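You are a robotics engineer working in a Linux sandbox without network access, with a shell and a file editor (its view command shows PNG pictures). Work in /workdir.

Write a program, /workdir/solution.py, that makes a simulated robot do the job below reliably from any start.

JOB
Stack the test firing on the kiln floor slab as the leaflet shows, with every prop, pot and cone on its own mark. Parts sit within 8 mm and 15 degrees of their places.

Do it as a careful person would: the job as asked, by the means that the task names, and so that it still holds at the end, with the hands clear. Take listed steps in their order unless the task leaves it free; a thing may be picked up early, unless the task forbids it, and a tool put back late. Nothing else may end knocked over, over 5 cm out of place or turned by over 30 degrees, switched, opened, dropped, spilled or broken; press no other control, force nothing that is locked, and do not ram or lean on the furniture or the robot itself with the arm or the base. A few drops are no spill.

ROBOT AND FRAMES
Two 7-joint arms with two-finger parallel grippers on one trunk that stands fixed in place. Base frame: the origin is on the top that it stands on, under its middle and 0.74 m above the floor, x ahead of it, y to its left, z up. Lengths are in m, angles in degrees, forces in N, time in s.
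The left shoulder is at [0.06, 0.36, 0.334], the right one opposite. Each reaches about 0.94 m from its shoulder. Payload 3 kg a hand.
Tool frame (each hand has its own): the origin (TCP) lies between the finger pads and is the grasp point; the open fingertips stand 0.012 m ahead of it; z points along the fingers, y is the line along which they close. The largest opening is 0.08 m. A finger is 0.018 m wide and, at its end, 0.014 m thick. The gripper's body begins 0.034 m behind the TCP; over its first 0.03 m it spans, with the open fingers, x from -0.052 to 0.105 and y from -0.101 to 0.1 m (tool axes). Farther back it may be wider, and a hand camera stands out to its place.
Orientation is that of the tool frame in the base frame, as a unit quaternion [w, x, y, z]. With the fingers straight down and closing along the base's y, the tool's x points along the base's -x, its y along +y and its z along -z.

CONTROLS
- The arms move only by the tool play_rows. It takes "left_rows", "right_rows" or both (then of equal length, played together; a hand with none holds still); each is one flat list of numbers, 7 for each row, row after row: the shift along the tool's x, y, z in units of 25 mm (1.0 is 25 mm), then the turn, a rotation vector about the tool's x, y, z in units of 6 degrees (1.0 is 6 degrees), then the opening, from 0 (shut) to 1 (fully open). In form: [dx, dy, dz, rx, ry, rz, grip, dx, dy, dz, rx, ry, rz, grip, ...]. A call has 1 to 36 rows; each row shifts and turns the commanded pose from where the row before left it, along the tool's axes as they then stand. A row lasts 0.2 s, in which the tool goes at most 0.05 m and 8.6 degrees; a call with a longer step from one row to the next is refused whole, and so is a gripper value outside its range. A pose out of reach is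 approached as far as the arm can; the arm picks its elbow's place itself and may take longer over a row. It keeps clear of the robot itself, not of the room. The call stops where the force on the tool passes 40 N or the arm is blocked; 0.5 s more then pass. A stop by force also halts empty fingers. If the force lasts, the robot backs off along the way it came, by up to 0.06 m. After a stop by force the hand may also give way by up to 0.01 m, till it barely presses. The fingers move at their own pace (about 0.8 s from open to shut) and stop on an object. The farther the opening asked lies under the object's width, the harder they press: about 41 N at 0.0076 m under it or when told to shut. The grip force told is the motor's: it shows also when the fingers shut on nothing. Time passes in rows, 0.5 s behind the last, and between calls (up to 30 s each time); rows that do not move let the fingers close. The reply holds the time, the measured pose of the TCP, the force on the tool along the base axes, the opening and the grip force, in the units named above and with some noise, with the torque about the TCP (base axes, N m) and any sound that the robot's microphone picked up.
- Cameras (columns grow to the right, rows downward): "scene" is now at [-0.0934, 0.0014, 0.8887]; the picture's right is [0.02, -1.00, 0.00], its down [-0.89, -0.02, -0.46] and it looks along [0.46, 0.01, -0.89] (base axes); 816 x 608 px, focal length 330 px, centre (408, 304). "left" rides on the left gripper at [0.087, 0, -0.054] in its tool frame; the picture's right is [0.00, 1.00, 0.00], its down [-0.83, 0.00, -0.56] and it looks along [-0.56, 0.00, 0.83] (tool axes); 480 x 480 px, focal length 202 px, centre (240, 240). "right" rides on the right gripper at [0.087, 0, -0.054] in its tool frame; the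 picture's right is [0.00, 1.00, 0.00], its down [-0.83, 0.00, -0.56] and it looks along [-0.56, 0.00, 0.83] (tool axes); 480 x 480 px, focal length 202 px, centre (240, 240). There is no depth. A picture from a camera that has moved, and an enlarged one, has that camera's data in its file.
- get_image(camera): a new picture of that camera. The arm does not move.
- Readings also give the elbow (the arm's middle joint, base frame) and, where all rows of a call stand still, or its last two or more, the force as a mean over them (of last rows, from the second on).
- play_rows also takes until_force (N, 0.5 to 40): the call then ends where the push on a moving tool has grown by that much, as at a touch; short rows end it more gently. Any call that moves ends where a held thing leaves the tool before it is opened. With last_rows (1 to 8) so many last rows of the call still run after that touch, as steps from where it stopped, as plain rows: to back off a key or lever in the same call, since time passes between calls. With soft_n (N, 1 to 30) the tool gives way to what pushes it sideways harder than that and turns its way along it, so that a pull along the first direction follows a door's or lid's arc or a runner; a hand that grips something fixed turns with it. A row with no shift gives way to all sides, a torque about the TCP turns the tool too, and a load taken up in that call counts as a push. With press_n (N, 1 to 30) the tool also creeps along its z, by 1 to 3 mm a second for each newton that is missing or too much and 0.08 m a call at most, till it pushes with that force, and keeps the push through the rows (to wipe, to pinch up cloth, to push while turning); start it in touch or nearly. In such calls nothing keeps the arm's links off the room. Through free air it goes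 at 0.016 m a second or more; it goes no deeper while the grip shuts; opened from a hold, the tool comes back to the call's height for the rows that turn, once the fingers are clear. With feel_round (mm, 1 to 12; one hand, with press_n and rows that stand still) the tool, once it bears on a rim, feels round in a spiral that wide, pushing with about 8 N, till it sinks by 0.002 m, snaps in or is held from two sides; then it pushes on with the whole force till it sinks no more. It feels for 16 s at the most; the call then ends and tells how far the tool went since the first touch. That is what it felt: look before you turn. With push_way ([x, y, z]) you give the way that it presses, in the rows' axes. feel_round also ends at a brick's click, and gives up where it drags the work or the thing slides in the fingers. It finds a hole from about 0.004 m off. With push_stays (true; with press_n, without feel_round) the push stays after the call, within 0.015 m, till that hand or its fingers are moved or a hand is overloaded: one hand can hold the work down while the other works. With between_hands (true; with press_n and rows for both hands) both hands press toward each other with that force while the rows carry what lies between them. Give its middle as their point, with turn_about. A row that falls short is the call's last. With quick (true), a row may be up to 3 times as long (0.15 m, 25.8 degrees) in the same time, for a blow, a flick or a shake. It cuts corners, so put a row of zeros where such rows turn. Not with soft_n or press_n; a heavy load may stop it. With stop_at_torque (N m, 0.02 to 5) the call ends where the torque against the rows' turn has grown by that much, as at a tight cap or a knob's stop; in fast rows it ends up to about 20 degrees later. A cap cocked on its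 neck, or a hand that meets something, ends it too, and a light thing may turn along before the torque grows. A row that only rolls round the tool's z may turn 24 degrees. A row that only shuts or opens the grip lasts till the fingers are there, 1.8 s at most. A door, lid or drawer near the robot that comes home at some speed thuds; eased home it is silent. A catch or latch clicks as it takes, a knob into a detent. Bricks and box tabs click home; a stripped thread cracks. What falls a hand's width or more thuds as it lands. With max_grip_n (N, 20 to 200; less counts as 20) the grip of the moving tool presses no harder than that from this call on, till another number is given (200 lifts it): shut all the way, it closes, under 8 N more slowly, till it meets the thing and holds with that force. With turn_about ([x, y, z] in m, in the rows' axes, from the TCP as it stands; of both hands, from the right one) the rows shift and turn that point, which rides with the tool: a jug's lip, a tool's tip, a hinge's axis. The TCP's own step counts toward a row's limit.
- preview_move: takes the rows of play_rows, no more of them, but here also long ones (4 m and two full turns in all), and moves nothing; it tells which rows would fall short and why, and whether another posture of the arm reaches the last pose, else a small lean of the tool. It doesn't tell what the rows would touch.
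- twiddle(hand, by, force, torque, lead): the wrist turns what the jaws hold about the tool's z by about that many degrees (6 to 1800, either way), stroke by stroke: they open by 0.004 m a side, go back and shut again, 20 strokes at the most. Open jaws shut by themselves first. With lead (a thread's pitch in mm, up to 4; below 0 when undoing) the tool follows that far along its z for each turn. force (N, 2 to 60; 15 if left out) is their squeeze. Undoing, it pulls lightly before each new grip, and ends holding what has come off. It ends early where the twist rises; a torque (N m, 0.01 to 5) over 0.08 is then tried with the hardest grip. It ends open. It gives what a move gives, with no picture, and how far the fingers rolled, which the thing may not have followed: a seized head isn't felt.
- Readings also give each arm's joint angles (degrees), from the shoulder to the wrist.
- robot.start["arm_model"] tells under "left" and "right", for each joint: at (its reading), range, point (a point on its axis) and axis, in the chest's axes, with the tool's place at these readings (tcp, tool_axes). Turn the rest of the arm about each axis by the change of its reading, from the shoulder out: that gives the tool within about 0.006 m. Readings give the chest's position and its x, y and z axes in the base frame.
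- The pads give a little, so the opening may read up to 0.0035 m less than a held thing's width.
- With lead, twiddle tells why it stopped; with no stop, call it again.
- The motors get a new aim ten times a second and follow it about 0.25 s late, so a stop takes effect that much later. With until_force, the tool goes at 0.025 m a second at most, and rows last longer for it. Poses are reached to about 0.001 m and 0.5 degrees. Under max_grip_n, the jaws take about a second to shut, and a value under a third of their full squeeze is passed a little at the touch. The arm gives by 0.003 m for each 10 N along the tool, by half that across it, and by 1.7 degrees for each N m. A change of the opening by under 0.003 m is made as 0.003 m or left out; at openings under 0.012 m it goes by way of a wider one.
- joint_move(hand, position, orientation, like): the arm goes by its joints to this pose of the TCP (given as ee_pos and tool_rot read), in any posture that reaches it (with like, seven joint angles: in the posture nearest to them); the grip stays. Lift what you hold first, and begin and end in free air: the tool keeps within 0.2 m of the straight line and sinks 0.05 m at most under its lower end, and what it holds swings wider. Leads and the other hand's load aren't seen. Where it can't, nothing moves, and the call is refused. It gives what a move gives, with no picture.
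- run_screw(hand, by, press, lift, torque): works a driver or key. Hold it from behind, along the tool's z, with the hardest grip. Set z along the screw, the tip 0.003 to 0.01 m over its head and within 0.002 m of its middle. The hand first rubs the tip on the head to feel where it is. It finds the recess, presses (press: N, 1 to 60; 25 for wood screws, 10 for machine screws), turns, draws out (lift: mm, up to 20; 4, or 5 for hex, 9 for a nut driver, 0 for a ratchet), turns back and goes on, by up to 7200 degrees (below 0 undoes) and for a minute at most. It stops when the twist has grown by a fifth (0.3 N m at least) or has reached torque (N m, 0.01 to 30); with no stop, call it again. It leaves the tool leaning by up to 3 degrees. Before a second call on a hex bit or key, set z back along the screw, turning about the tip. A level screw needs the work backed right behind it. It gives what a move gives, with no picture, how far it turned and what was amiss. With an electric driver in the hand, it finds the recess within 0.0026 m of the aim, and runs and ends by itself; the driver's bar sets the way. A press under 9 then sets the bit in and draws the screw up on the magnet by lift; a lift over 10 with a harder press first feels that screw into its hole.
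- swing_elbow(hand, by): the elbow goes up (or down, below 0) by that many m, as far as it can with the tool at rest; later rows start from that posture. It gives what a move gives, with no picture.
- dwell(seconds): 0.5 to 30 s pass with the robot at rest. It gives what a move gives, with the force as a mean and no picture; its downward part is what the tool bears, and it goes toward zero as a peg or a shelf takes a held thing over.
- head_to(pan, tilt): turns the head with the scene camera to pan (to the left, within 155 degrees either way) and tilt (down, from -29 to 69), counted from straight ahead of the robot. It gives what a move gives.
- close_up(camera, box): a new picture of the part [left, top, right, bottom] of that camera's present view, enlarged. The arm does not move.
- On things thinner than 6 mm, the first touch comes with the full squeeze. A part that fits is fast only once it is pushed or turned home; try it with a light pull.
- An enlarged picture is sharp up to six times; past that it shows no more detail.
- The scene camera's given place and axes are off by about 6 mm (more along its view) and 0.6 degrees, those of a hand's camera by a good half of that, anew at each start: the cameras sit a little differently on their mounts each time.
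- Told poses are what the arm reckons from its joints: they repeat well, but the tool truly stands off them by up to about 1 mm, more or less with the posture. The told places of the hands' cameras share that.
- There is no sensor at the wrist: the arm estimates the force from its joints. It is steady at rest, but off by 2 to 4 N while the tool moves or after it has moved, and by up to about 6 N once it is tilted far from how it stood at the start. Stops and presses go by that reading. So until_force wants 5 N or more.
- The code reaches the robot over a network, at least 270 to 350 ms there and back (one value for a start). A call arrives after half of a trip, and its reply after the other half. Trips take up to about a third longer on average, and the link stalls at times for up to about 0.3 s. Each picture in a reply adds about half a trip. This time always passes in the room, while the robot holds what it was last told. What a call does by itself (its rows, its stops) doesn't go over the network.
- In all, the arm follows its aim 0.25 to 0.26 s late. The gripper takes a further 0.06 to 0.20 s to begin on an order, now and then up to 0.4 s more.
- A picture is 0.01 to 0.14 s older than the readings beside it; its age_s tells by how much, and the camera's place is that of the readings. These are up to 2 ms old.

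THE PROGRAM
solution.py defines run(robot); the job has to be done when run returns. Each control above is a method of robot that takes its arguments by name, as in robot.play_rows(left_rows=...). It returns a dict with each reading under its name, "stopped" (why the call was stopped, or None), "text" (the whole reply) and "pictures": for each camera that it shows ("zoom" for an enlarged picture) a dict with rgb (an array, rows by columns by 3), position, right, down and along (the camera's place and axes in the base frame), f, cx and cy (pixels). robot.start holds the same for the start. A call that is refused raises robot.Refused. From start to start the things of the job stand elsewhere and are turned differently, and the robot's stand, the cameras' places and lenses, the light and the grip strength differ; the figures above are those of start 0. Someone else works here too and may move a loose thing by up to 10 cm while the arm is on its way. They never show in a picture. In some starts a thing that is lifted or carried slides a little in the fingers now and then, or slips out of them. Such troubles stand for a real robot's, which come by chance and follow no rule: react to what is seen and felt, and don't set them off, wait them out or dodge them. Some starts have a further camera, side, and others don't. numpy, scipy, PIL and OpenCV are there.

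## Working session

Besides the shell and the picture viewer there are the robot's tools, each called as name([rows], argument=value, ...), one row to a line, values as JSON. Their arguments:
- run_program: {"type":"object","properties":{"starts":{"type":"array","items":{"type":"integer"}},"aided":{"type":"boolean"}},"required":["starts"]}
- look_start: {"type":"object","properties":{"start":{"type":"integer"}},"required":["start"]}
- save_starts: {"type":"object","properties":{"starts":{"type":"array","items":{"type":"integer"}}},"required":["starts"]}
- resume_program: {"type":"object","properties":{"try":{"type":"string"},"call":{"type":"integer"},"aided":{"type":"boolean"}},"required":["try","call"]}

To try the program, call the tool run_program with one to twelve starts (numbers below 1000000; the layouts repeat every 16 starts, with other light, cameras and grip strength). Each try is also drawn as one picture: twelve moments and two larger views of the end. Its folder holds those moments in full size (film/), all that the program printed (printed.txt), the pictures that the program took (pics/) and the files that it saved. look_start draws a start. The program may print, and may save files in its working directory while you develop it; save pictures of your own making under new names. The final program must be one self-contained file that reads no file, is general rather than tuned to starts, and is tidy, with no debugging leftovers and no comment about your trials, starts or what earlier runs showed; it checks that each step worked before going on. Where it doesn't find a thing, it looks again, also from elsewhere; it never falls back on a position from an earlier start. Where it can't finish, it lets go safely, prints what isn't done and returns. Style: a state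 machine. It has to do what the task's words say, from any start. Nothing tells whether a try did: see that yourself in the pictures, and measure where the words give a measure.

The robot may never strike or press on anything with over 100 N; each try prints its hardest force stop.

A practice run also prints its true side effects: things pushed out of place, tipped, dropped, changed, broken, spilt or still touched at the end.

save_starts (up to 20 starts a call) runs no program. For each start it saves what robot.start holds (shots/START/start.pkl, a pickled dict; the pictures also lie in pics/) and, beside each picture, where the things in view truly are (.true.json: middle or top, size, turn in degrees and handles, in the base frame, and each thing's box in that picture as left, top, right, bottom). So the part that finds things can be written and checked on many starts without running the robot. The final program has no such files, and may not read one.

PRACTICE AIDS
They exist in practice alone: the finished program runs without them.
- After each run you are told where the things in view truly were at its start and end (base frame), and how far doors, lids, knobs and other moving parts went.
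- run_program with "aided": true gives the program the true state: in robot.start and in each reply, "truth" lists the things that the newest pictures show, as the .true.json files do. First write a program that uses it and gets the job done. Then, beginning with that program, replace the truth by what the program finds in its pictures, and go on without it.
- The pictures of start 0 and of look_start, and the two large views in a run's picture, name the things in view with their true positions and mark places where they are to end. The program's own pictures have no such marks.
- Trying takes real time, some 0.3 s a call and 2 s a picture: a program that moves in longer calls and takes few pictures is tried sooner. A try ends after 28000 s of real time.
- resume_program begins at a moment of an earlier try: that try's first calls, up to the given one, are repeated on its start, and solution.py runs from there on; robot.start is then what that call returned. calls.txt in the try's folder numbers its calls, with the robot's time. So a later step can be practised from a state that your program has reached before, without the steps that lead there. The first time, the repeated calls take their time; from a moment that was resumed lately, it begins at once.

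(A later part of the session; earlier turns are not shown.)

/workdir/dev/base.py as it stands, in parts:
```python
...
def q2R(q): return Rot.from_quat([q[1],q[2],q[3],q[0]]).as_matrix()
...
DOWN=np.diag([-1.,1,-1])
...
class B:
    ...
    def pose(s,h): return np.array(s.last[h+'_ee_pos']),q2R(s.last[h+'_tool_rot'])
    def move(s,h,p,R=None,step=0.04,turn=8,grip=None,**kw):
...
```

run_program(starts=[9], aided=true)

```text
start 9: the program ran to its end; ended at 8 s after 10 calls; force stops 0; side effects: none; picture: runs/003_start9/film.png
truly, at the start (base frame, m): kiln floor slab middle [0.455, 0.025, 0.009], turned 98.0 degrees; kiln prop middle [0.595, -0.381, 0.03], turned -49.0 degrees; kiln prop middle [0.669, -0.413, 0.03], turned 22.0 degrees; kiln prop middle [0.612, -0.229, 0.039], turned -83.0 degrees; round kiln shelf middle [0.458, -0.24, 0.033], turned 90.0 degrees; green bud vase middle [0.591, 0.401, 0.016], turned 2.0 degrees; blue test beaker middle [0.463, 0.257, 0.029], turned -149.0 degrees; red thumb pot middle [0.609, -0.008, 0.019], turned 125.0 degrees; yellow brush jar middle [0.699, 0.193, 0.015], turned 82.0 degrees; cone holder middle [0.662, 0.304, 0.014], turned 104.0 degrees; pink firing cone middle [0.616, 0.248, 0.037], turned 91.0 degrees; white firing cone middle [0.615, 0.303, 0.037], turned 91.0 degrees; teal firing cone middle [0.616, 0.193, 0.037], turned 91.0 degrees; test ware board middle [0.516, 0.247, 0.005], turned 91.0 degrees; kiln furniture board middle [0.5, -0.24, 0.015], turned 90.0 degrees; yellow painting shirt middle [0.261, 0.48, 0.033], its own corners (two of the hem, then the upper outer ends) [[0.345, 0.489, 0.002], [0.275, 0.476, 0.001], [0.216, 0.578, 0.001], [0.321, 0.406, 0.001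]], the middle of its top edge [0.174, 0.506, 0.002], 21% lying open
truly, at the end (base frame, m): kiln floor slab middle [0.455, 0.025, 0.009], turned 98.0 degrees; kiln prop middle [0.595, -0.381, 0.03], turned -49.0 degrees; kiln prop middle [0.669, -0.413, 0.03], turned 22.0 degrees; kiln prop middle [0.612, -0.229, 0.039], turned -83.0 degrees; round kiln shelf middle [0.458, -0.24, 0.033], turned 90.0 degrees; green bud vase middle [0.591, 0.401, 0.016], turned 2.0 degrees; blue test beaker middle [0.463, 0.257, 0.029], turned -149.0 degrees; red thumb pot middle [0.609, -0.008, 0.019], turned 125.0 degrees; yellow brush jar middle [0.699, 0.193, 0.015], turned 82.0 degrees; cone holder middle [0.662, 0.304, 0.014], turned 104.0 degrees; pink firing cone middle [0.616, 0.248, 0.037], turned 91.0 degrees; white firing cone middle [0.615, 0.303, 0.037], turned 91.0 degrees; teal firing cone middle [0.616, 0.193, 0.037], turned 91.0 degrees; firing leaflet middle [0.229, 0.028, 0.133], turned 88.0 degrees; test ware board middle [0.516, 0.247, 0.005], turned 91.0 degrees; kiln furniture board middle [0.5, -0.24, 0.015], turned 90.0 degrees
t_joint angles: [20.7, 39.4, 12.5, 86.2, 30.9, 119.8, 33.7]
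right_elbow: [0.3, -0.2501, 0.5269]
right joints allow a turn about the tool's z of: [90.0, -290.0]
chest position: [0.0, 0.0001, 0.334]
chest axes: [[1.0, 0.0, 0.0], [0.0, 1.0, 0.0], [0.0, 0.0, 1.0]]
taken ['stopped', 'text', 'taken', 'truth', 'pictures'] 5.4863996505737305
1.50 times; it has an f, cx and cy of its own {'position': array([ 0.4497, -0.0016,  0.3496]), 'right': array([-0.0016,  1.    , -0.0022]), 'down': array([ 7.6e-01, -3.0e-04, -6.5e-01]), 'along': array([-0.65  , -0.0026, -0.76  ]), 'f': 302.8, 'cx': 240.0, 'cy': 240.0, 'age_s': 0.036, 'rgb': (480, 480, 3)}
3.00 times; it has an f, cx and cy of its own {'position': array([ 0.4496, -0.0016,  0.3497]), 'right': array([-0.0016,  1.    , -0.0022]), 'down': array([ 7.601e-01, -3.000e-04, -6.498e-01]), 'along': array([-0.6498, -0.0026, -0.7601]), 'f': 605.6, 'cx': 480.0, 'cy': 360.0, 'age_s': 0.027, 'rgb': (480, 480, 3)}
3.00 times; it has an f, cx and cy of its own {'position': array([ 0.4496, -0.0016,  0.3497]), 'right': array([-0.0016,  1.    , -0.0022]), 'down': array([ 7.601e-01, -3.000e-04, -6.498e-01]), 'along': array([-0.6498, -0.0026, -0.7601]), 'f': 605.6, 'cx': 0.0, 'cy': 360.0, 'age_s': 0.028, 'rgb': (480, 480, 3)}
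3.00 times; it has an f, cx and cy of its own {'position': array([ 0.4496, -0.0016,  0.3497]), 'right': array([-0.0016,  1.    , -0.0022]), 'down': array([ 7.601e-01, -3.000e-04, -6.498e-01]), 'along': array([-0.6498, -0.0026, -0.7601]), 'f': 605.6, 'cx': 480.0, 'cy': 30.0, 'age_s': 0.029, 'rgb': (480, 480, 3)}
3.00 times; it has an f, cx and cy of its own {'position': array([ 0.4496, -0.0016,  0.3497]), 'right': array([-0.0016,  1.    , -0.0022]), 'down': array([ 7.601e-01, -3.000e-04, -6.498e-01]), 'along': array([-0.6498, -0.0026, -0.7601]), 'f': 605.6, 'cx': 0.0, 'cy': 30.0, 'age_s': 0.021, 'rgb': (480, 480, 3)}
4.47 times; it has an f, cx and cy of its own {'position': array([ 1.5636, -1.0998,  1.3316]), 'right': array([0.7831, 0.6219, 0.    ]), 'down': array([ 0.2892, -0.3641, -0.8853]), 'along': array([-0.5506,  0.6933, -0.465 ]), 'f': 2587.5, 'cx': 855.1, 'cy': -93.9, 'age_s': 0.109, 'rgb': (608, 816, 3)}
2.99 times; it has an f, cx and cy of its own {'position': array([ 0.5138, -1.6379,  1.3317]), 'right': array([0.9961, 0.0882, 0.    ]), 'down': array([ 0.039 , -0.4408, -0.8968]), 'along': array([-0.0791,  0.8933, -0.4425]), 'f': 1181.2, 'cx': 183.6, 'cy': 237.0, 'age_s': 0.123, 'rgb': (408, 408, 3)}
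```

```bash
cd /workdir; ls -R runs/003_start9; cut -c1-600 runs/003_start9/printed.txt | head -70; cat runs/003_start9/calls.txt | cut -c1-200
```

```text
runs/003_start9:
calls.txt
film
film.png
pics
printed.txt
solution.py

runs/003_start9/film:
00_0s.png
01_0s.png
02_0s.png
03_5s.png
04_5s.png
05_5s.png
06_5s.png
07_5s.png
08_5s.png
09_8s.png
10_8s.png
11_8s.png

runs/003_start9/pics:
000_left.json
000_left.png
000_right.json
000_right.png
000_scene.json
000_scene.png
000_side.json
000_side.png
003_right.json
003_right.png
004_zoom.json
004_zoom.png
005_zoom.json
005_zoom.png
007_zoom.json
007_zoom.png
008_zoom.json
008_zoom.png
009_zoom.json
009_zoom.png
010_zoom.json
010_zoom.png
011_zoom.json
011_zoom.png
['Refused', 'start']
[{'name': 'kiln floor slab', 'centre': [0.455, 0.025, 0.009], 'size': [0.17, 0.17, 0.018], 'yaw': 98.0, 'tilt': 0, 'foot_top_z': [0.0, 0.018]}, {'name': 'kiln prop', 'centre': [0.595, -0.381, 0.03], 'size': [0.028, 0.027, 0.06], 'yaw': -49.0, 'tilt': 0, 'foot_top_z': [0.0, 0.06]}, {'name': 'kiln prop', 'centre': [0.669, -0.413, 0.03], 'size': [0.028, 0.027, 0.06], 'yaw': 22.0, 'tilt': 0, 'foot_top_z': [0.0, 0.06]}, {'name': 'kiln prop', 'centre': [0.612, -0.229, 0.039], 'size': [0.028, 0.027, 0.06], 'yaw': -83.0, 'tilt': 0, 'foot_top_z': [0.009, 0.069]}, {'name': 'round kiln shelf', 'centre': 
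t: 1.3
left_ee_pos: [0.5317, 0.4105, 0.2469]
left_tool_rot: [0.0, 0.0, 1.0, 0.0]
left_wrist_force: [0.0, -0.4, 0.1]
left_moment: [0.09, -0.01, 0.04]
left_width: 0.08
left_grip_force: 0.1
left_joint angles: [-8.6, -5.8, 2.5, 139.0, 0.3, 46.8, -6.4]
left_elbow: [0.1098, 0.3639, 0.6571]
right_ee_pos: [0.5198, 0.0007, 0.3597]
right_tool_rot: [0.001, 0.0, 1.0, 0.0]
right_wrist_force: [0.6, -1.6, 0.2]
right_moment: [0.11, -0.02, -0.1]
right_width: 0.08
right_grip_force: 0.0
right_joint angles: [29.5, 5.2, 8.9, 107.9, -1.0, 66.9, 38.8]
right_elbow: [0.1493, -0.2948, 0.641]
right joints allow a turn about the tool's z of: [80.0, -250.0]
chest position: [0.0, 0.0001, 0.334]
chest axes: [[1.0, 0.0, 0.0], [0.0, 1.0, 0.0], [0.0, 0.0, 1.0]] ['stopped', 'text', 't', 'left_ee_pos', 'left_tool_rot', 'left_wrist_force', 'left_moment', 'left_width', 'left_grip_force', 'left_joint angles', 'left_elbow', 'right_ee_pos', 'right_tool_rot', 'right_wrist_force', 'right_moment', 'right_width', 'right_grip_force', 'right_joint angles', 'right_elbow', "right joints allow a turn about the tool's z of", 'chest position', 'chest axes', 'truth', 'pictures'] [] 1.3347868919372559
t: 4.1
left_ee_pos: [0.5317, 0.4105, 0.247]
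left_tool_rot: [0.0, 0.0, 1.0, 0.0]
left_wrist_force: [0.2, -0.1, -0.1]
left_moment: [0.07, 0.0, 0.04]
left_width: 0.08
left_grip_force: 0.2
left_joint angles: [-8.6, -5.8, 2.5, 139.0, 0.3, 46.8, -6.4]
left_elbow: [0.1098, 0.3639, 0.6571]
right_ee_pos: [0.4205, -0.0009, 0.2514]
right_tool_rot: [-0.608, -0.001, 0.794, -0.001]
right_wrist_force: [-1.1, -2.1, 0.4]
right_moment: [0.02, -0.03, -0.31]
right_width: 0.08
right_grip_force: 0.2
right_joint angles: [20.7, 39.4, 12.5, 86.2, 30.9, 119.8, 33.7]
right_elbow: [0.3, -0.2501, 0.5269]
right joints allow a turn about the tool's z of: [90.0, -290.0]
chest position: [0.0, 0.0001, 0.334]
chest axes: [[1.0, 0.0, 0.0], [0.0, 1.0, 0.0], [0.0, 0.0, 1.0]]
taken ['stopped', 'text', 'taken', 'truth', 'pictures'] 5.4863996505737305
1.50 times; it has an f, cx and cy of its own {'position': array([ 0.4497, -0.0016,  0.3496]), 'right': array([-0.0016,  1.    , -0.0022]), 'down': array([ 7.6e-01, -3.0e-04, -6.5e-01]), 'along': array([-0.65  , -0.0026, -0.76  ]), 'f': 302.8, 'cx': 240.0, 'cy': 240.0, 'age_s': 0.036, 'rgb': (480, 480, 3)}
3.00 times; it has an f, cx and cy of its own {'position': array([ 0.4496, -0.0016,  0.3497]), 'right': array([-0.0016,  1.    , -0.0022]), 'down': array([ 7.601e-01, -3.000e-04, -6.498e-01]), 'along': array([-0.6498, -0.0026, -0.7601]), 'f': 605.6, 'cx': 480.0, 'cy': 360.0, 'age_s': 0.027, 'rgb': (480, 480, 3)}
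3.00 times; it has an f, cx and cy of its own {'position': array([ 0.4496, -0.0016,  0.3497]), 'right': array([-0.0016,  1.    , -0.0022]), 'down': array([ 7.601e-01, -3.000e-04, -6.498e-01]), 'along': array([-0.6498, -0.0026, -0.7601]), 'f': 605.6, 'cx': 0.0, 'cy': 360.0, 'age_s': 0.028, 'rgb': (480, 480, 3)}
3.00 times; it has an f, cx and cy of its own {'position': array([ 0.4496, -0.0016,  0.3497]), 'right': array([-0.0016,  1.    , -0.0022]), 'down': array([ 7.601e-01, -3.000e-04, -6.498e-01]), 'along': array([-0.6498, -0.0026, -0.7601]), 'f': 605.6, 'cx': 480.0, 'cy': 30.0, 'age_s': 0.029, 'rgb': (480, 480, 3)}
3.00 times; it has an f, cx and cy of its own {'position': array([ 0.4496, -0.0016,  0.3497]), 'right': array([-0.0016,  1.    , -0.0022]), 'down': array([ 7.601e-01, -3.000e-04, -6.498e-01]), 'along': array([-0.6498, -0.0026, -0.7601]), 'f': 605.6, 'cx': 0.0, 'cy': 30.0, 'age_s': 0.021, 'rgb': (480, 480, 3)}
4.47 times; it has an f, cx and cy of its own {'position': array([ 1.5636, -1.0998,  1.3316]), 'right': array([0.7831, 0.6219, 0.    ]), 'down': array([ 0.2892, -0.3641, -0.8853]), 'along': array([-0.5506,  0.6933, -0.465 ]), 'f': 2587.5, 'cx': 855.1, 'cy': -93.9, 'age_s': 0.109, 'rgb': (608, 816, 3)}
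2.99 times; it has an f, cx and cy of its own {'position': array([ 0.5138, -1.6379,  1.3317]), 'right': array([0.9961, 0.0882, 0.    ]), 'down': array([ 0.039 , -0.4408, -0.8968]), 'along': array([-0.0791,  0.8933, -0.4425]), 'f': 1181.2, 'cx': 183.6, 'cy': 237.0, 'age_s': 0.123, 'rgb': (408, 408, 3)}
1 1.3 s play_rows
2 4.1 s play_rows
3 4.4 s get_image
4 4.9 s close_up
5 5.3 s close_up
6 5.8 s close_up
7 6.3 s close_up
8 6.7 s close_up
9 7.2 s close_up
10 7.7 s close_up
```

```bash
cd /workdir; cat > dev/mont.py <<'EOF'
import sys,numpy as np
from PIL import Image
# mont.py out cols rot size files...
out,cols,rot,size=sys.argv[1],int(sys.argv[2]),int(sys.argv[3]),int(sys.argv[4])
ims=[Image.open(f).convert('RGB').rotate(rot) for f in sys.argv[5:]]
ims=[i.resize((size,int(size*i.height/i.width)),Image.LANCZOS) for i in ims]
h=max(i.height for i in ims)
M=Image.new('RGB',(cols*size,h*((len(ims)+cols-1)//cols)))
for k,i in enumerate(ims): M.paste(i,((k%cols)*size,(k//cols)*h))
M.save(out,quality=92)
EOF
cd runs/003_start9/pics; python3 /workdir/dev/mont.py /workdir/dev/m.jpg 3 180 560 009_zoom.png 008_zoom.png 003_right.png 007_zoom.png 005_zoom.png 004_zoom.png
```

```text
(no output)
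```

View /workdir/dev/m.jpg

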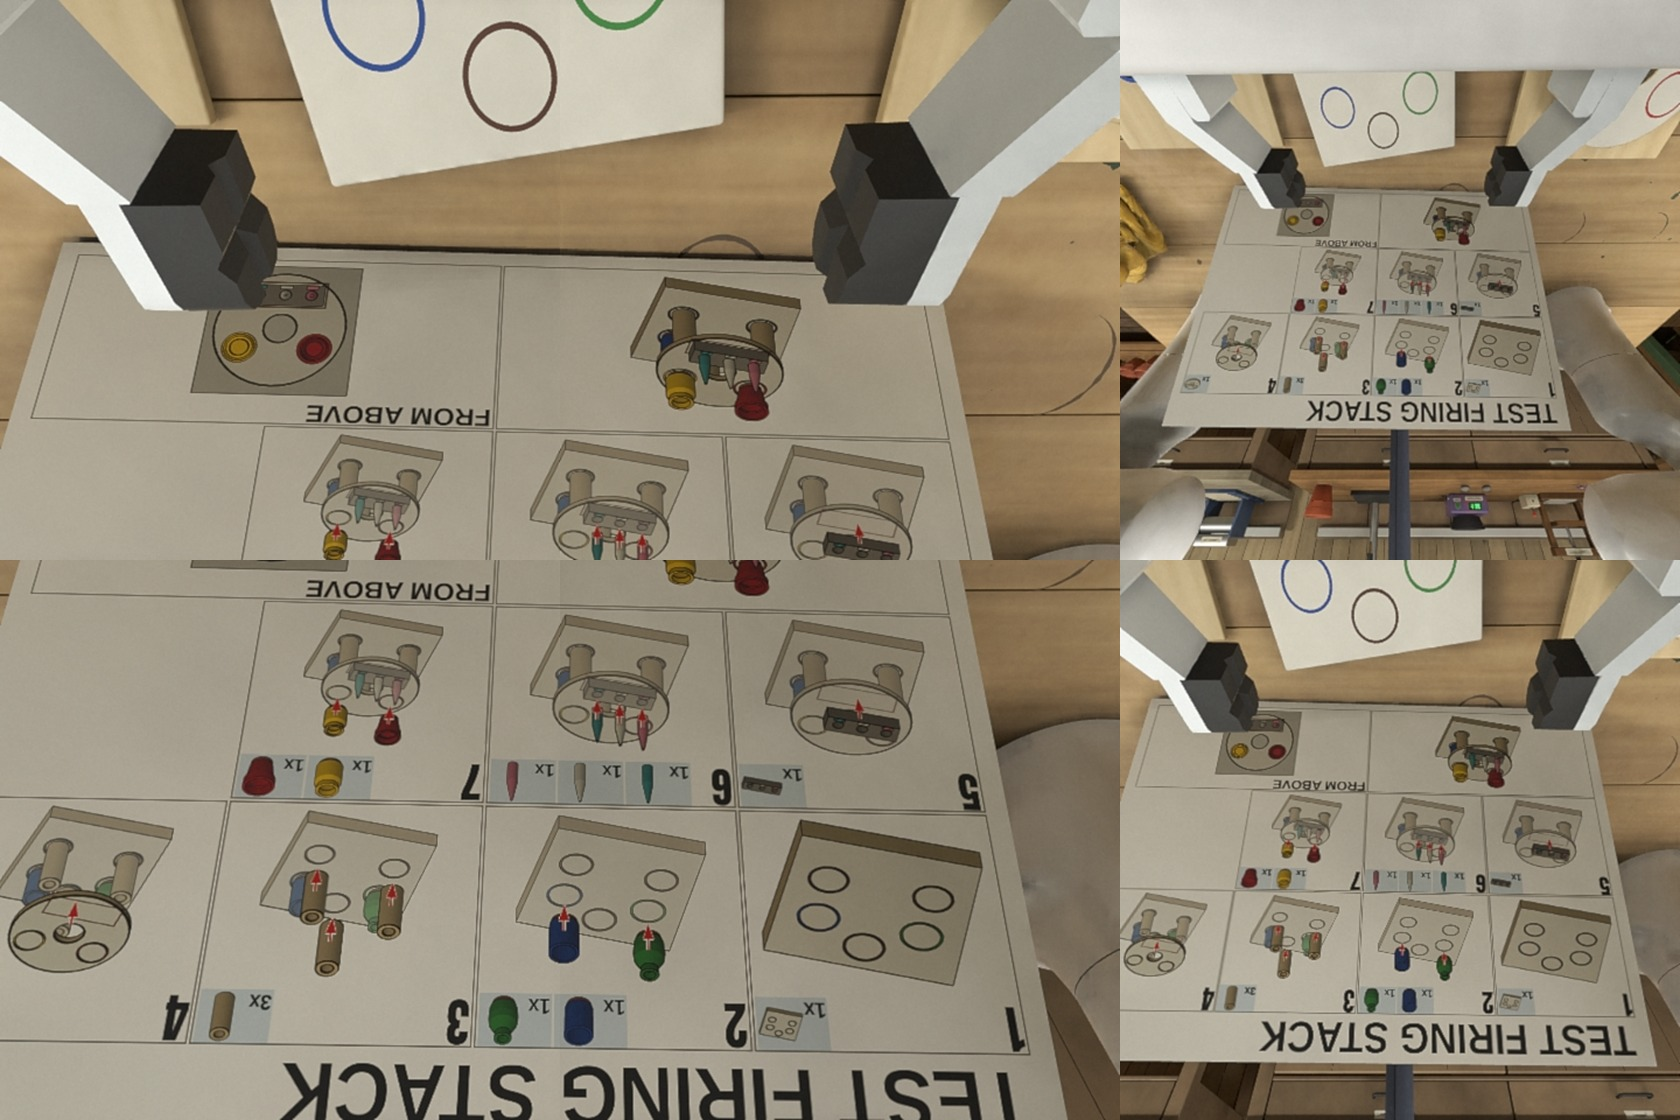

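```bash
cd /workdir; cat >> dev/base.py <<'EOF'
    def zoom(s,h,P,size,name=None):
        p,R=s.pose(h)
        C=p+R@np.array([0.087,0,-0.054]); ri=R@[0,1,0]; dn=R@[-0.827,0,-0.562]; al=R@[-0.562,0,0.827]
        d=np.array(P)-C; z=d@al; u=240+202*(d@ri)/z; v=240+202*(d@dn)/z
        w=int(min(240,max(40,202*size/2/z)))
        u=int(np.clip(u,w,480-w)); v=int(np.clip(v,w,480-w))
        r=s.r.close_up(camera=h,box=[u-w,v-w,u+w,v+w])
        if name:
            Image.fromarray(r['pictures']['zoom']['rgb']).save(name+'.png')
            pickle.dump((r['pictures']['zoom'],r.get('truth'),p,R),open(name+'.pkl','wb'))
        return r
EOF
cat dev/base.py > solution.py; cat >> solution.py <<'EOF'
def run(robot):
    b=B(robot)
    r=b.move('right',[0.52,-0.0,0.36])
    R=rot('y',85)@DOWN
    r=b.move('right',[0.42,0.0,0.15],R)
    b.zoom('right',[0.29,0.125,0.045],0.1,'a0')
    b.zoom('right',[0.29,-0.07,0.045],0.1,'a1')
    b.zoom('right',[0.255,-0.04,0.115],0.1,'a2')
    b.zoom('right',[0.255,-0.12,0.115],0.1,'a3')
    b.zoom('right',[0.22,0.17,0.19],0.12,'a4')
    p,R=b.pose('right')
    b.zoom('right',p+R@[0,0.045,0],0.04,'a5')
    r=b.move('right',[0.52,-0.0,0.3],DOWN)
    r=b.move('right',[0.49,-0.24,0.16],DOWN)
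    b.zoom('right',[0.458,-0.24,0.033],0.22,'b0')
    b.zoom('right',[0.612,-0.229,0.04],0.08,'b1')
    r=b.move('right',[0.47,-0.40,0.09],rot('z',90)@DOWN)
    r=b.move('right',[0.47,-0.40,0.06],rot('z',90)@rot('y',-10)@DOWN)
    b.zoom('right',[0.458,-0.24,0.033],0.2,'b2')
    r=b.move('right',[0.47,-0.40,0.25])
    r=b.move('left',[0.68,0.30,0.13],DOWN)
    b.zoom('left',[0.662,0.304,0.014],0.13,'b3')
    b.zoom('left',[0.591,0.401,0.016],0.08,'b4')
    b.zoom('left',[0.699,0.193,0.016],0.08,'b5')
    r=b.move('left',[0.56,0.25,0.10],DOWN)
    b.zoom('left',[0.616,0.248,0.035],0.15,'b6')
    r=b.move('left',[0.50,0.25,0.12],DOWN)
    b.zoom('left',[0.463,0.257,0.03],0.08,'b7')
    r=b.move('left',[0.50,0.02,0.15],DOWN)
    b.zoom('left',[0.609,-0.008,0.02],0.08,'b8')
    b.zoom('left',[0.455,0.025,0.02],0.3,'b9')
EOF
```

```text
(no output)
```

run_program(starts=[9], aided=true)

```text
start 9: the program ran to its end; ended at 32 s after 27 calls; force stops 0; side effects: none; picture: runs/004_start9/film.png
truly, at the start (base frame, m): kiln floor slab middle [0.455, 0.025, 0.009], turned 98.0 degrees; kiln prop middle [0.595, -0.381, 0.03], turned -49.0 degrees; kiln prop middle [0.669, -0.413, 0.03], turned 22.0 degrees; kiln prop middle [0.612, -0.229, 0.039], turned -83.0 degrees; round kiln shelf middle [0.458, -0.24, 0.033], turned 90.0 degrees; green bud vase middle [0.591, 0.401, 0.016], turned 2.0 degrees; blue test beaker middle [0.463, 0.257, 0.029], turned -149.0 degrees; red thumb pot middle [0.609, -0.008, 0.019], turned 125.0 degrees; yellow brush jar middle [0.699, 0.193, 0.015], turned 82.0 degrees; cone holder middle [0.662, 0.304, 0.014], turned 104.0 degrees; pink firing cone middle [0.616, 0.248, 0.037], turned 91.0 degrees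; white firing cone middle [0.615, 0.303, 0.037], turned 91.0 degrees; teal firing cone middle [0.616, 0.193, 0.037], turned 91.0 degrees; test ware board middle [0.516, 0.247, 0.005], turned 91.0 degrees; kiln furniture board middle [0.5, -0.24, 0.015], turned 90.0 degrees; yellow painting shirt middle [0.261, 0.48, 0.033], its own corners (two of the hem, then the upper outer ends) [[0.345, 0.489, 0.002], [0.275, 0.476, 0.001], [0.216, 0.578, 0.001], [0.321, 0.406, 0.001]], the middle of its top edge [0.174, 0.506, 0.002], 21% lying open
truly, at the end (base frame, m): kiln floor slab middle [0.455, 0.025, 0.009], turned 98.0 degrees; kiln prop middle [0.595, -0.381, 0.03], turned -49.0 degrees; kiln prop middle [0.669, -0.413, 0.03], turned 22.0 degrees; kiln prop middle [0.612, -0.229, 0.039], turned -83.0 degrees; round kiln shelf middle [0.458, -0.24, 0.033], turned 90.0 degrees; green bud vase middle [0.591, 0.401, 0.016], turned 2.0 degrees; blue test beaker middle [0.463, 0.257, 0.029], turned -149.0 degrees; red thumb pot middle [0.609, -0.008, 0.019], turned 125.0 degrees; yellow brush jar middle [0.699, 0.193, 0.015], turned 82.0 degrees; cone holder middle [0.662, 0.304, 0.014], turned 104.0 degrees; pink firing cone middle [0.616, 0.248, 0.037], turned 91.0 degrees; white firing cone middle [0.615, 0.303, 0.037], turned 91.0 degrees; teal firing cone middle [0.616, 0.193, 0.037], turned 91.0 degrees; firing leaflet middle [0.229, 0.028, 0.133], turned 88.0 degrees; test ware board middle [0.516, 0.247, 0.005], turned 91.0 degrees; kiln furniture board middle [0.5, -0.24, 0.015], turned 90.0 degrees
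```

```bash
cd /workdir/runs/004_start9; ls; python3 /workdir/dev/mont.py /workdir/dev/m.jpg 3 0 480 a?.png;  python3 /workdir/dev/mont.py /workdir/dev/m2.jpg 4 0 440 b?.png
```

```text
a0.pkl
a0.png
a1.pkl
a1.png
a2.pkl
a2.png
a3.pkl
a3.png
a4.pkl
a4.png
a5.pkl
a5.png
b0.pkl
b0.png
b1.pkl
b1.png
b2.pkl
b2.png
b3.pkl
b3.png
b4.pkl
b4.png
b5.pkl
b5.png
b6.pkl
b6.png
b7.pkl
b7.png
b8.pkl
b8.png
b9.pkl
b9.png
calls.txt
film
film.png
pics
printed.txt
solution.py
```

View /workdir/dev/m.jpg

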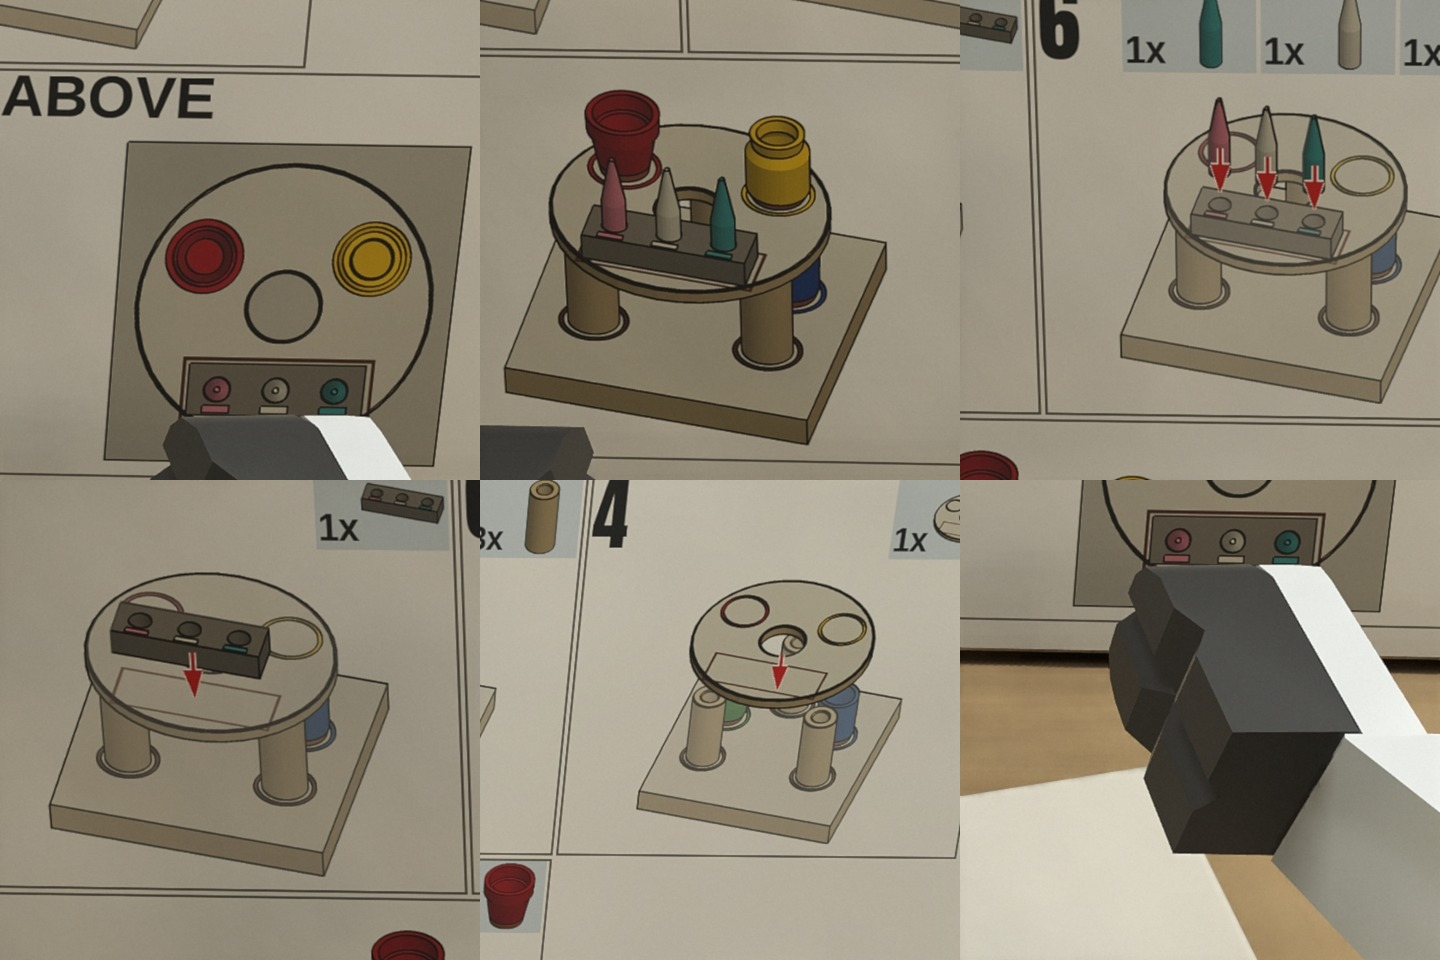

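View /workdir/dev/m2.jpg

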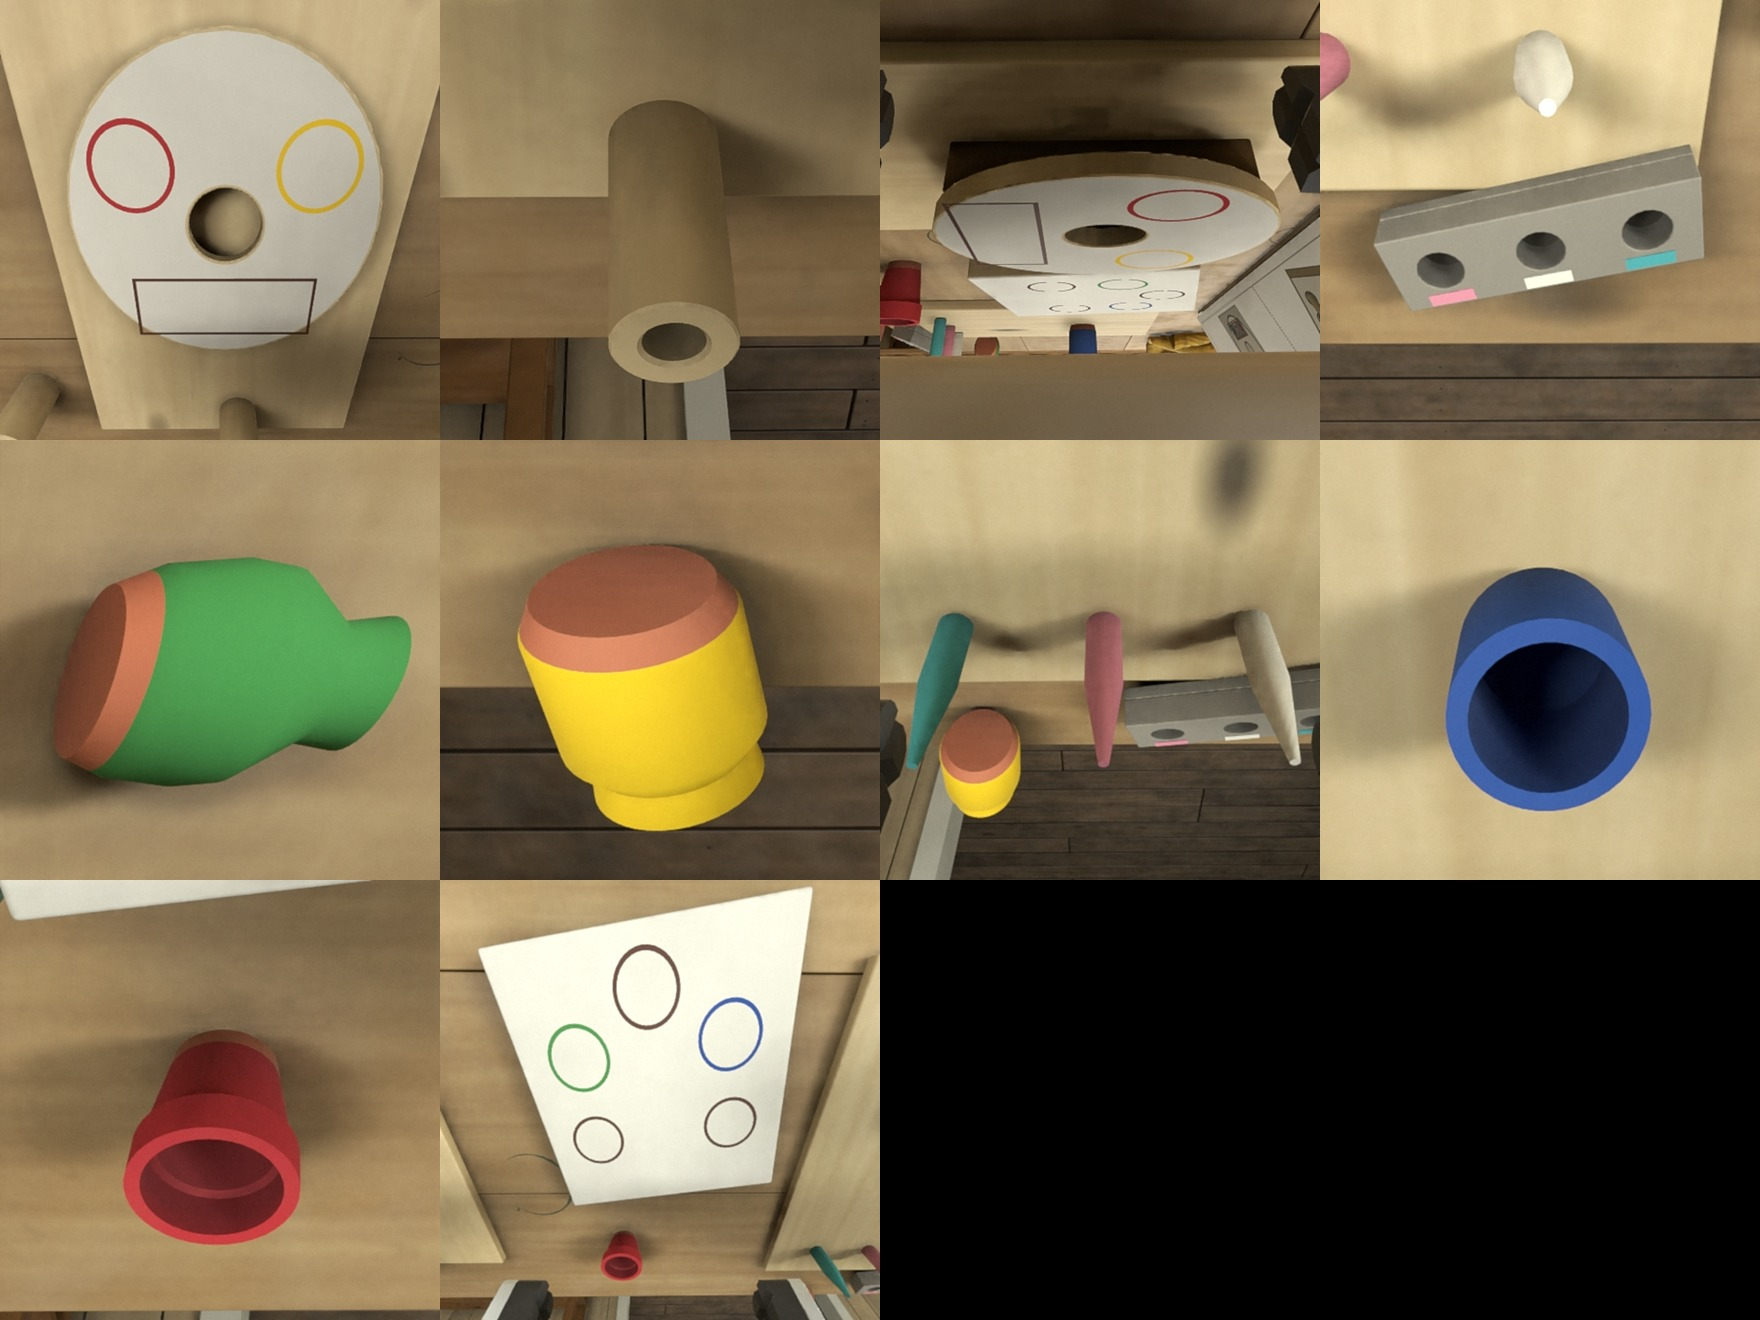

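save_starts(starts=[16,17,18,20,25,26,27,32,41,48,57,100,1000,5003,77777,123456])

```text
shots/16: start.pkl, pics/000_scene.true.json, pics/000_right.true.json, pics/000_left.true.json, pics/000_side.true.json
shots/17: start.pkl, pics/000_scene.true.json, pics/000_right.true.json, pics/000_left.true.json, pics/000_side.true.json
shots/18: start.pkl, pics/000_scene.true.json, pics/000_right.true.json, pics/000_left.true.json
shots/20: start.pkl, pics/000_scene.true.json, pics/000_right.true.json, pics/000_left.true.json
shots/25: start.pkl, pics/000_scene.true.json, pics/000_right.true.json, pics/000_left.true.json, pics/000_side.true.json
shots/26: start.pkl, pics/000_scene.true.json, pics/000_right.true.json, pics/000_left.true.json, pics/000_side.true.json
shots/27: start.pkl, pics/000_scene.true.json, pics/000_right.true.json, pics/000_left.true.json, pics/000_side.true.json
shots/32: start.pkl, pics/000_scene.true.json, pics/000_right.true.json, pics/000_left.true.json
shots/41: start.pkl, pics/000_scene.true.json, pics/000_right.true.json, pics/000_left.true.json, pics/000_side.true.json
shots/48: start.pkl, pics/000_scene.true.json, pics/000_right.true.json, pics/000_left.true.json, pics/000_side.true.json
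shots/57: start.pkl, pics/000_scene.true.json, pics/000_right.true.json, pics/000_left.true.json
shots/100: start.pkl, pics/000_scene.true.json, pics/000_right.true.json, pics/000_left.true.json
shots/1000: start.pkl, pics/000_scene.true.json, pics/000_right.true.json, pics/000_left.true.json, pics/000_side.true.json
shots/5003: start.pkl, pics/000_scene.true.json, pics/000_right.true.json, pics/000_left.true.json
shots/77777: start.pkl, pics/000_scene.true.json, pics/000_right.true.json, pics/000_left.true.json, pics/000_side.true.json
shots/123456: start.pkl, pics/000_scene.true.json, pics/000_right.true.json, pics/000_left.true.json, pics/000_side.true.json
```

```bash
cd /workdir; python3 -c "
import json,glob,pickle,numpy as np,sys
sys.path.insert(0,'dev')
from base import *
for s in [0,16,32,48,123456,1,17,77777,2,18,4,20,100,9,25,41,57,10,26,11,27,5003,8,1000]:
    T={}
    for f in sorted(glob.glob(f'shots/{s}/pics/*.true.json')):
        for t in json.load(open(f))['things']:
            T[t['name']]=t
    d=pickle.load(open(f'shots/{s}/start.pkl','rb'))
    p=d['pictures']['left']; R=q2R(d['left_tool_rot'])
    print(s,T['kiln floor slab']['centre'],T.get('green bud vase',{}).get('centre'),d['left_ee_pos'],d['pictures']['scene']['position'].round(2),p['f'],p['cx'],p['rgb'].shape[0],len(p),(R.T@(p['position']-d['left_ee_pos'])).round(4))
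"
cat dev/base.py > solution.py; cat >> solution.py <<'EOF'
def run(robot):
    b=B(robot)
    t=time.time()
    b.move('right',[0.55,-0.1,0.30],DOWN)
    b.move('left',[0.55,0.33,0.40],rot('z',-90)@DOWN)
    b.move('left',[0.55,0.25,0.40],rot('z',-90)@rot('y',-56)@DOWN)
    b.zoom('left',[0.53,-0.1,0.36],0.25,'g0')
    b.zoom('left',[0.5,-0.1,0.45],0.5,'g1')
    b.move('right',[0.55,-0.1,0.30],rot('z',90)@DOWN,grip=0.5)
    b.zoom('left',[0.55,-0.1,0.36],0.25,'g2')
    b.zoom('left',[0.55,-0.1,0.32],0.1,'g3')
    print('time',time.time()-t)
    b.move('right',[0.5,-0.55,0.25],DOWN)
    for a in (0,20,30,40,50,-30,-45,-55,-65,-75):
        # a>0: camera side down
        R=DOWN@rot('y',-a)
        if a<0: R=rot('z',150)@R
        if a==-30: b.move('right',[0.5,-0.55,0.2],DOWN); b.move('right',[0.5,-0.55,0.2],rot('z',150)@DOWN)
        c,s_=np.cos(np.radians(a)),np.sin(np.radians(a))
        h=max(0.012*c+0.009*abs(s_),0.105*s_-0.034*c,-0.052*s_-0.034*c)
        P=[0.5,-0.55] if a>=0 else [0.55,-0.6]
        b.move('right',P+[h+0.05],R)
        b.move('right',P+[h+0.012],R)
        r=b.move('right',P+[0],R,step=0.002,until_force=6)
        print(a,h,r['right_ee_pos'],r['right_wrist_force'],r['right_moment'],r['right_joint angles'],time.time()-t)
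        b.move('right',P+[0.12],R)
    print(r['text'])
    print(robot.preview_move(right_rows=[0,0,40,0,0,0,1]))
    print(robot.preview_move(right_rows=[0,0,-1,0,0,0,1]))
EOF
```

```text
0 [0.362, 0.088, 0.009] [0.718, 0.126, 0.024] [0.502, 0.2826, 0.3442] [-0.09  0.    0.89] 201.9 240.0 480 9 [ 0.0871 -0.0003 -0.0533]
16 [0.362, 0.088, 0.009] [0.718, 0.126, 0.024] [0.5119, 0.3574, 0.3253] [-0.09  0.01  0.89] 201.9 240.0 480 9 [ 0.0873 -0.0002 -0.0534]
32 [0.362, 0.088, 0.009] [0.718, 0.126, 0.024] [0.5131, 0.3472, 0.3315] [-0.09 -0.    0.89] 201.9 240.0 480 9 [ 0.0857  0.0008 -0.0533]
48 [0.362, 0.088, 0.009] [0.718, 0.126, 0.024] [0.4943, 0.2664, 0.2861] [-0.09 -0.    0.89] 201.9 240.0 480 9 [ 0.0865 -0.0008 -0.0533]
123456 [0.362, 0.088, 0.009] [0.718, 0.126, 0.024] [0.5038, 0.2717, 0.2838] [-0.1   0.01  0.89] 201.9 240.0 480 9 [ 0.0874 -0.0007 -0.0533]
1 [0.46, 0.008, 0.009] [0.277, 0.316, 0.024] [0.6315, 0.2295, 0.2449] [-0.09  0.01  0.9 ] 201.9 240.0 480 9 [ 0.0865  0.001  -0.0534]
17 [0.46, 0.008, 0.009] [0.277, 0.316, 0.024] [0.46, 0.2306, 0.3226] [-0.09 -0.01  0.89] 201.9 240.0 480 9 [ 0.0862 -0.0004 -0.0532]
77777 [0.46, 0.008, 0.009] [0.277, 0.316, 0.024] [0.4978, 0.2167, 0.3444] [-0.08  0.01  0.89] 201.9 240.0 480 9 [ 0.0842 -0.0005 -0.048 ]
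2 [0.452, 0.016, 0.009] [0.561, 0.374, 0.024] [0.5821, 0.3624, 0.2511] [-0.09  0.    0.9 ] 201.9 240.0 480 9 [ 0.0876 -0.0003 -0.0534]
18 [0.452, 0.016, 0.009] [0.561, 0.374, 0.024] [0.5632, 0.2867, 0.2413] [-0.08  0.    0.9 ] 201.9 240.0 480 9 [ 0.0876 -0.0003 -0.0531]
4 [0.455, -0.014, 0.009] [0.586, 0.402, 0.016] [0.4961, 0.232, 0.2497] [-0.09 -0.    0.9 ] 201.9 240.0 480 9 [ 0.0865  0.0009 -0.0527]
20 [0.455, -0.014, 0.009] [0.586, 0.402, 0.016] [0.5092, 0.2028, 0.3137] [ 1.43 -0.6   1.56] 201.9 240.0 480 9 [ 0.0875  0.     -0.0533]
100 [0.455, -0.015, 0.009] [0.586, 0.401, 0.016] [0.5432, 0.197, 0.2415] [-0.09  0.    0.9 ] 201.9 240.0 480 9 [ 0.0869  0.0007 -0.0533]
9 [0.455, 0.025, 0.009] [0.591, 0.401, 0.016] [0.5317, 0.4105, 0.247] [ 1.56 -1.1   1.33] 201.9 240.0 480 9 [ 0.0875  0.0006 -0.0531]
25 [0.455, 0.025, 0.009] [0.591, 0.401, 0.016] [0.4576, 0.2359, 0.3296] [ 1.37 -1.68  1.52] 201.9 240.0 480 9 [ 0.0869  0.0008 -0.0533]
41 [0.455, 0.025, 0.009] [0.591, 0.401, 0.016] [0.4804, 0.3542, 0.2746] [ 1.49 -0.71  1.25] 201.9 240.0 480 9 [ 0.0861  0.0005 -0.0534]
57 [0.455, 0.025, 0.009] [0.591, 0.401, 0.016] [0.5399, 0.3697, 0.3293] [-0.08  0.    0.9 ] 201.9 240.0 480 9 [ 0.0871 -0.0008 -0.0533]
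10 [0.422, 0.08, 0.009] [0.499, 0.309, 0.033] [0.4635, 0.233, 0.3175] [ 1.32 -1.65  1.42] 201.9 240.0 480 9 [ 0.0863  0.001  -0.0533]
26 [0.422, 0.079, 0.009] [0.499, 0.309, 0.033] [0.5546, 0.4134, 0.254] [-0.09  0.01  0.89] 201.9 240.0 480 9 [ 0.0878 -0.0006 -0.0532]
11 [0.449, 0.116, 0.009] [0.384, 0.364, 0.033] [0.548, 0.338, 0.345] [-0.09  0.02  0.9 ] 201.9 240.0 480 9 [ 0.0873  0.0008 -0.0535]
27 [0.449, 0.116, 0.009] [0.384, 0.364, 0.033] [0.5656, 0.3629, 0.2668] [-0.09  0.01  0.9 ] 201.9 240.0 480 9 [ 0.086   0.0006 -0.0535]
5003 [0.449, 0.116, 0.009] [0.384, 0.364, 0.033] [0.4597, 0.3518, 0.3409] [-0.09  0.01  0.9 ] 201.9 240.0 480 9 [ 0.0865  0.0009 -0.0534]
8 [0.471, 0.001, 0.009] [0.441, 0.277, 0.033] [0.5618, 0.285, 0.2941] [-0.08  0.    0.9 ] 201.9 240.0 480 9 [ 0.0862  0.0009 -0.0531]
1000 [0.471, 0.001, 0.009] [0.441, 0.277, 0.033] [0.4953, 0.2318, 0.3447] [-0.08  0.    0.9 ] 201.9 240.0 480 9 [ 0.0873 -0.0008 -0.0532]
```

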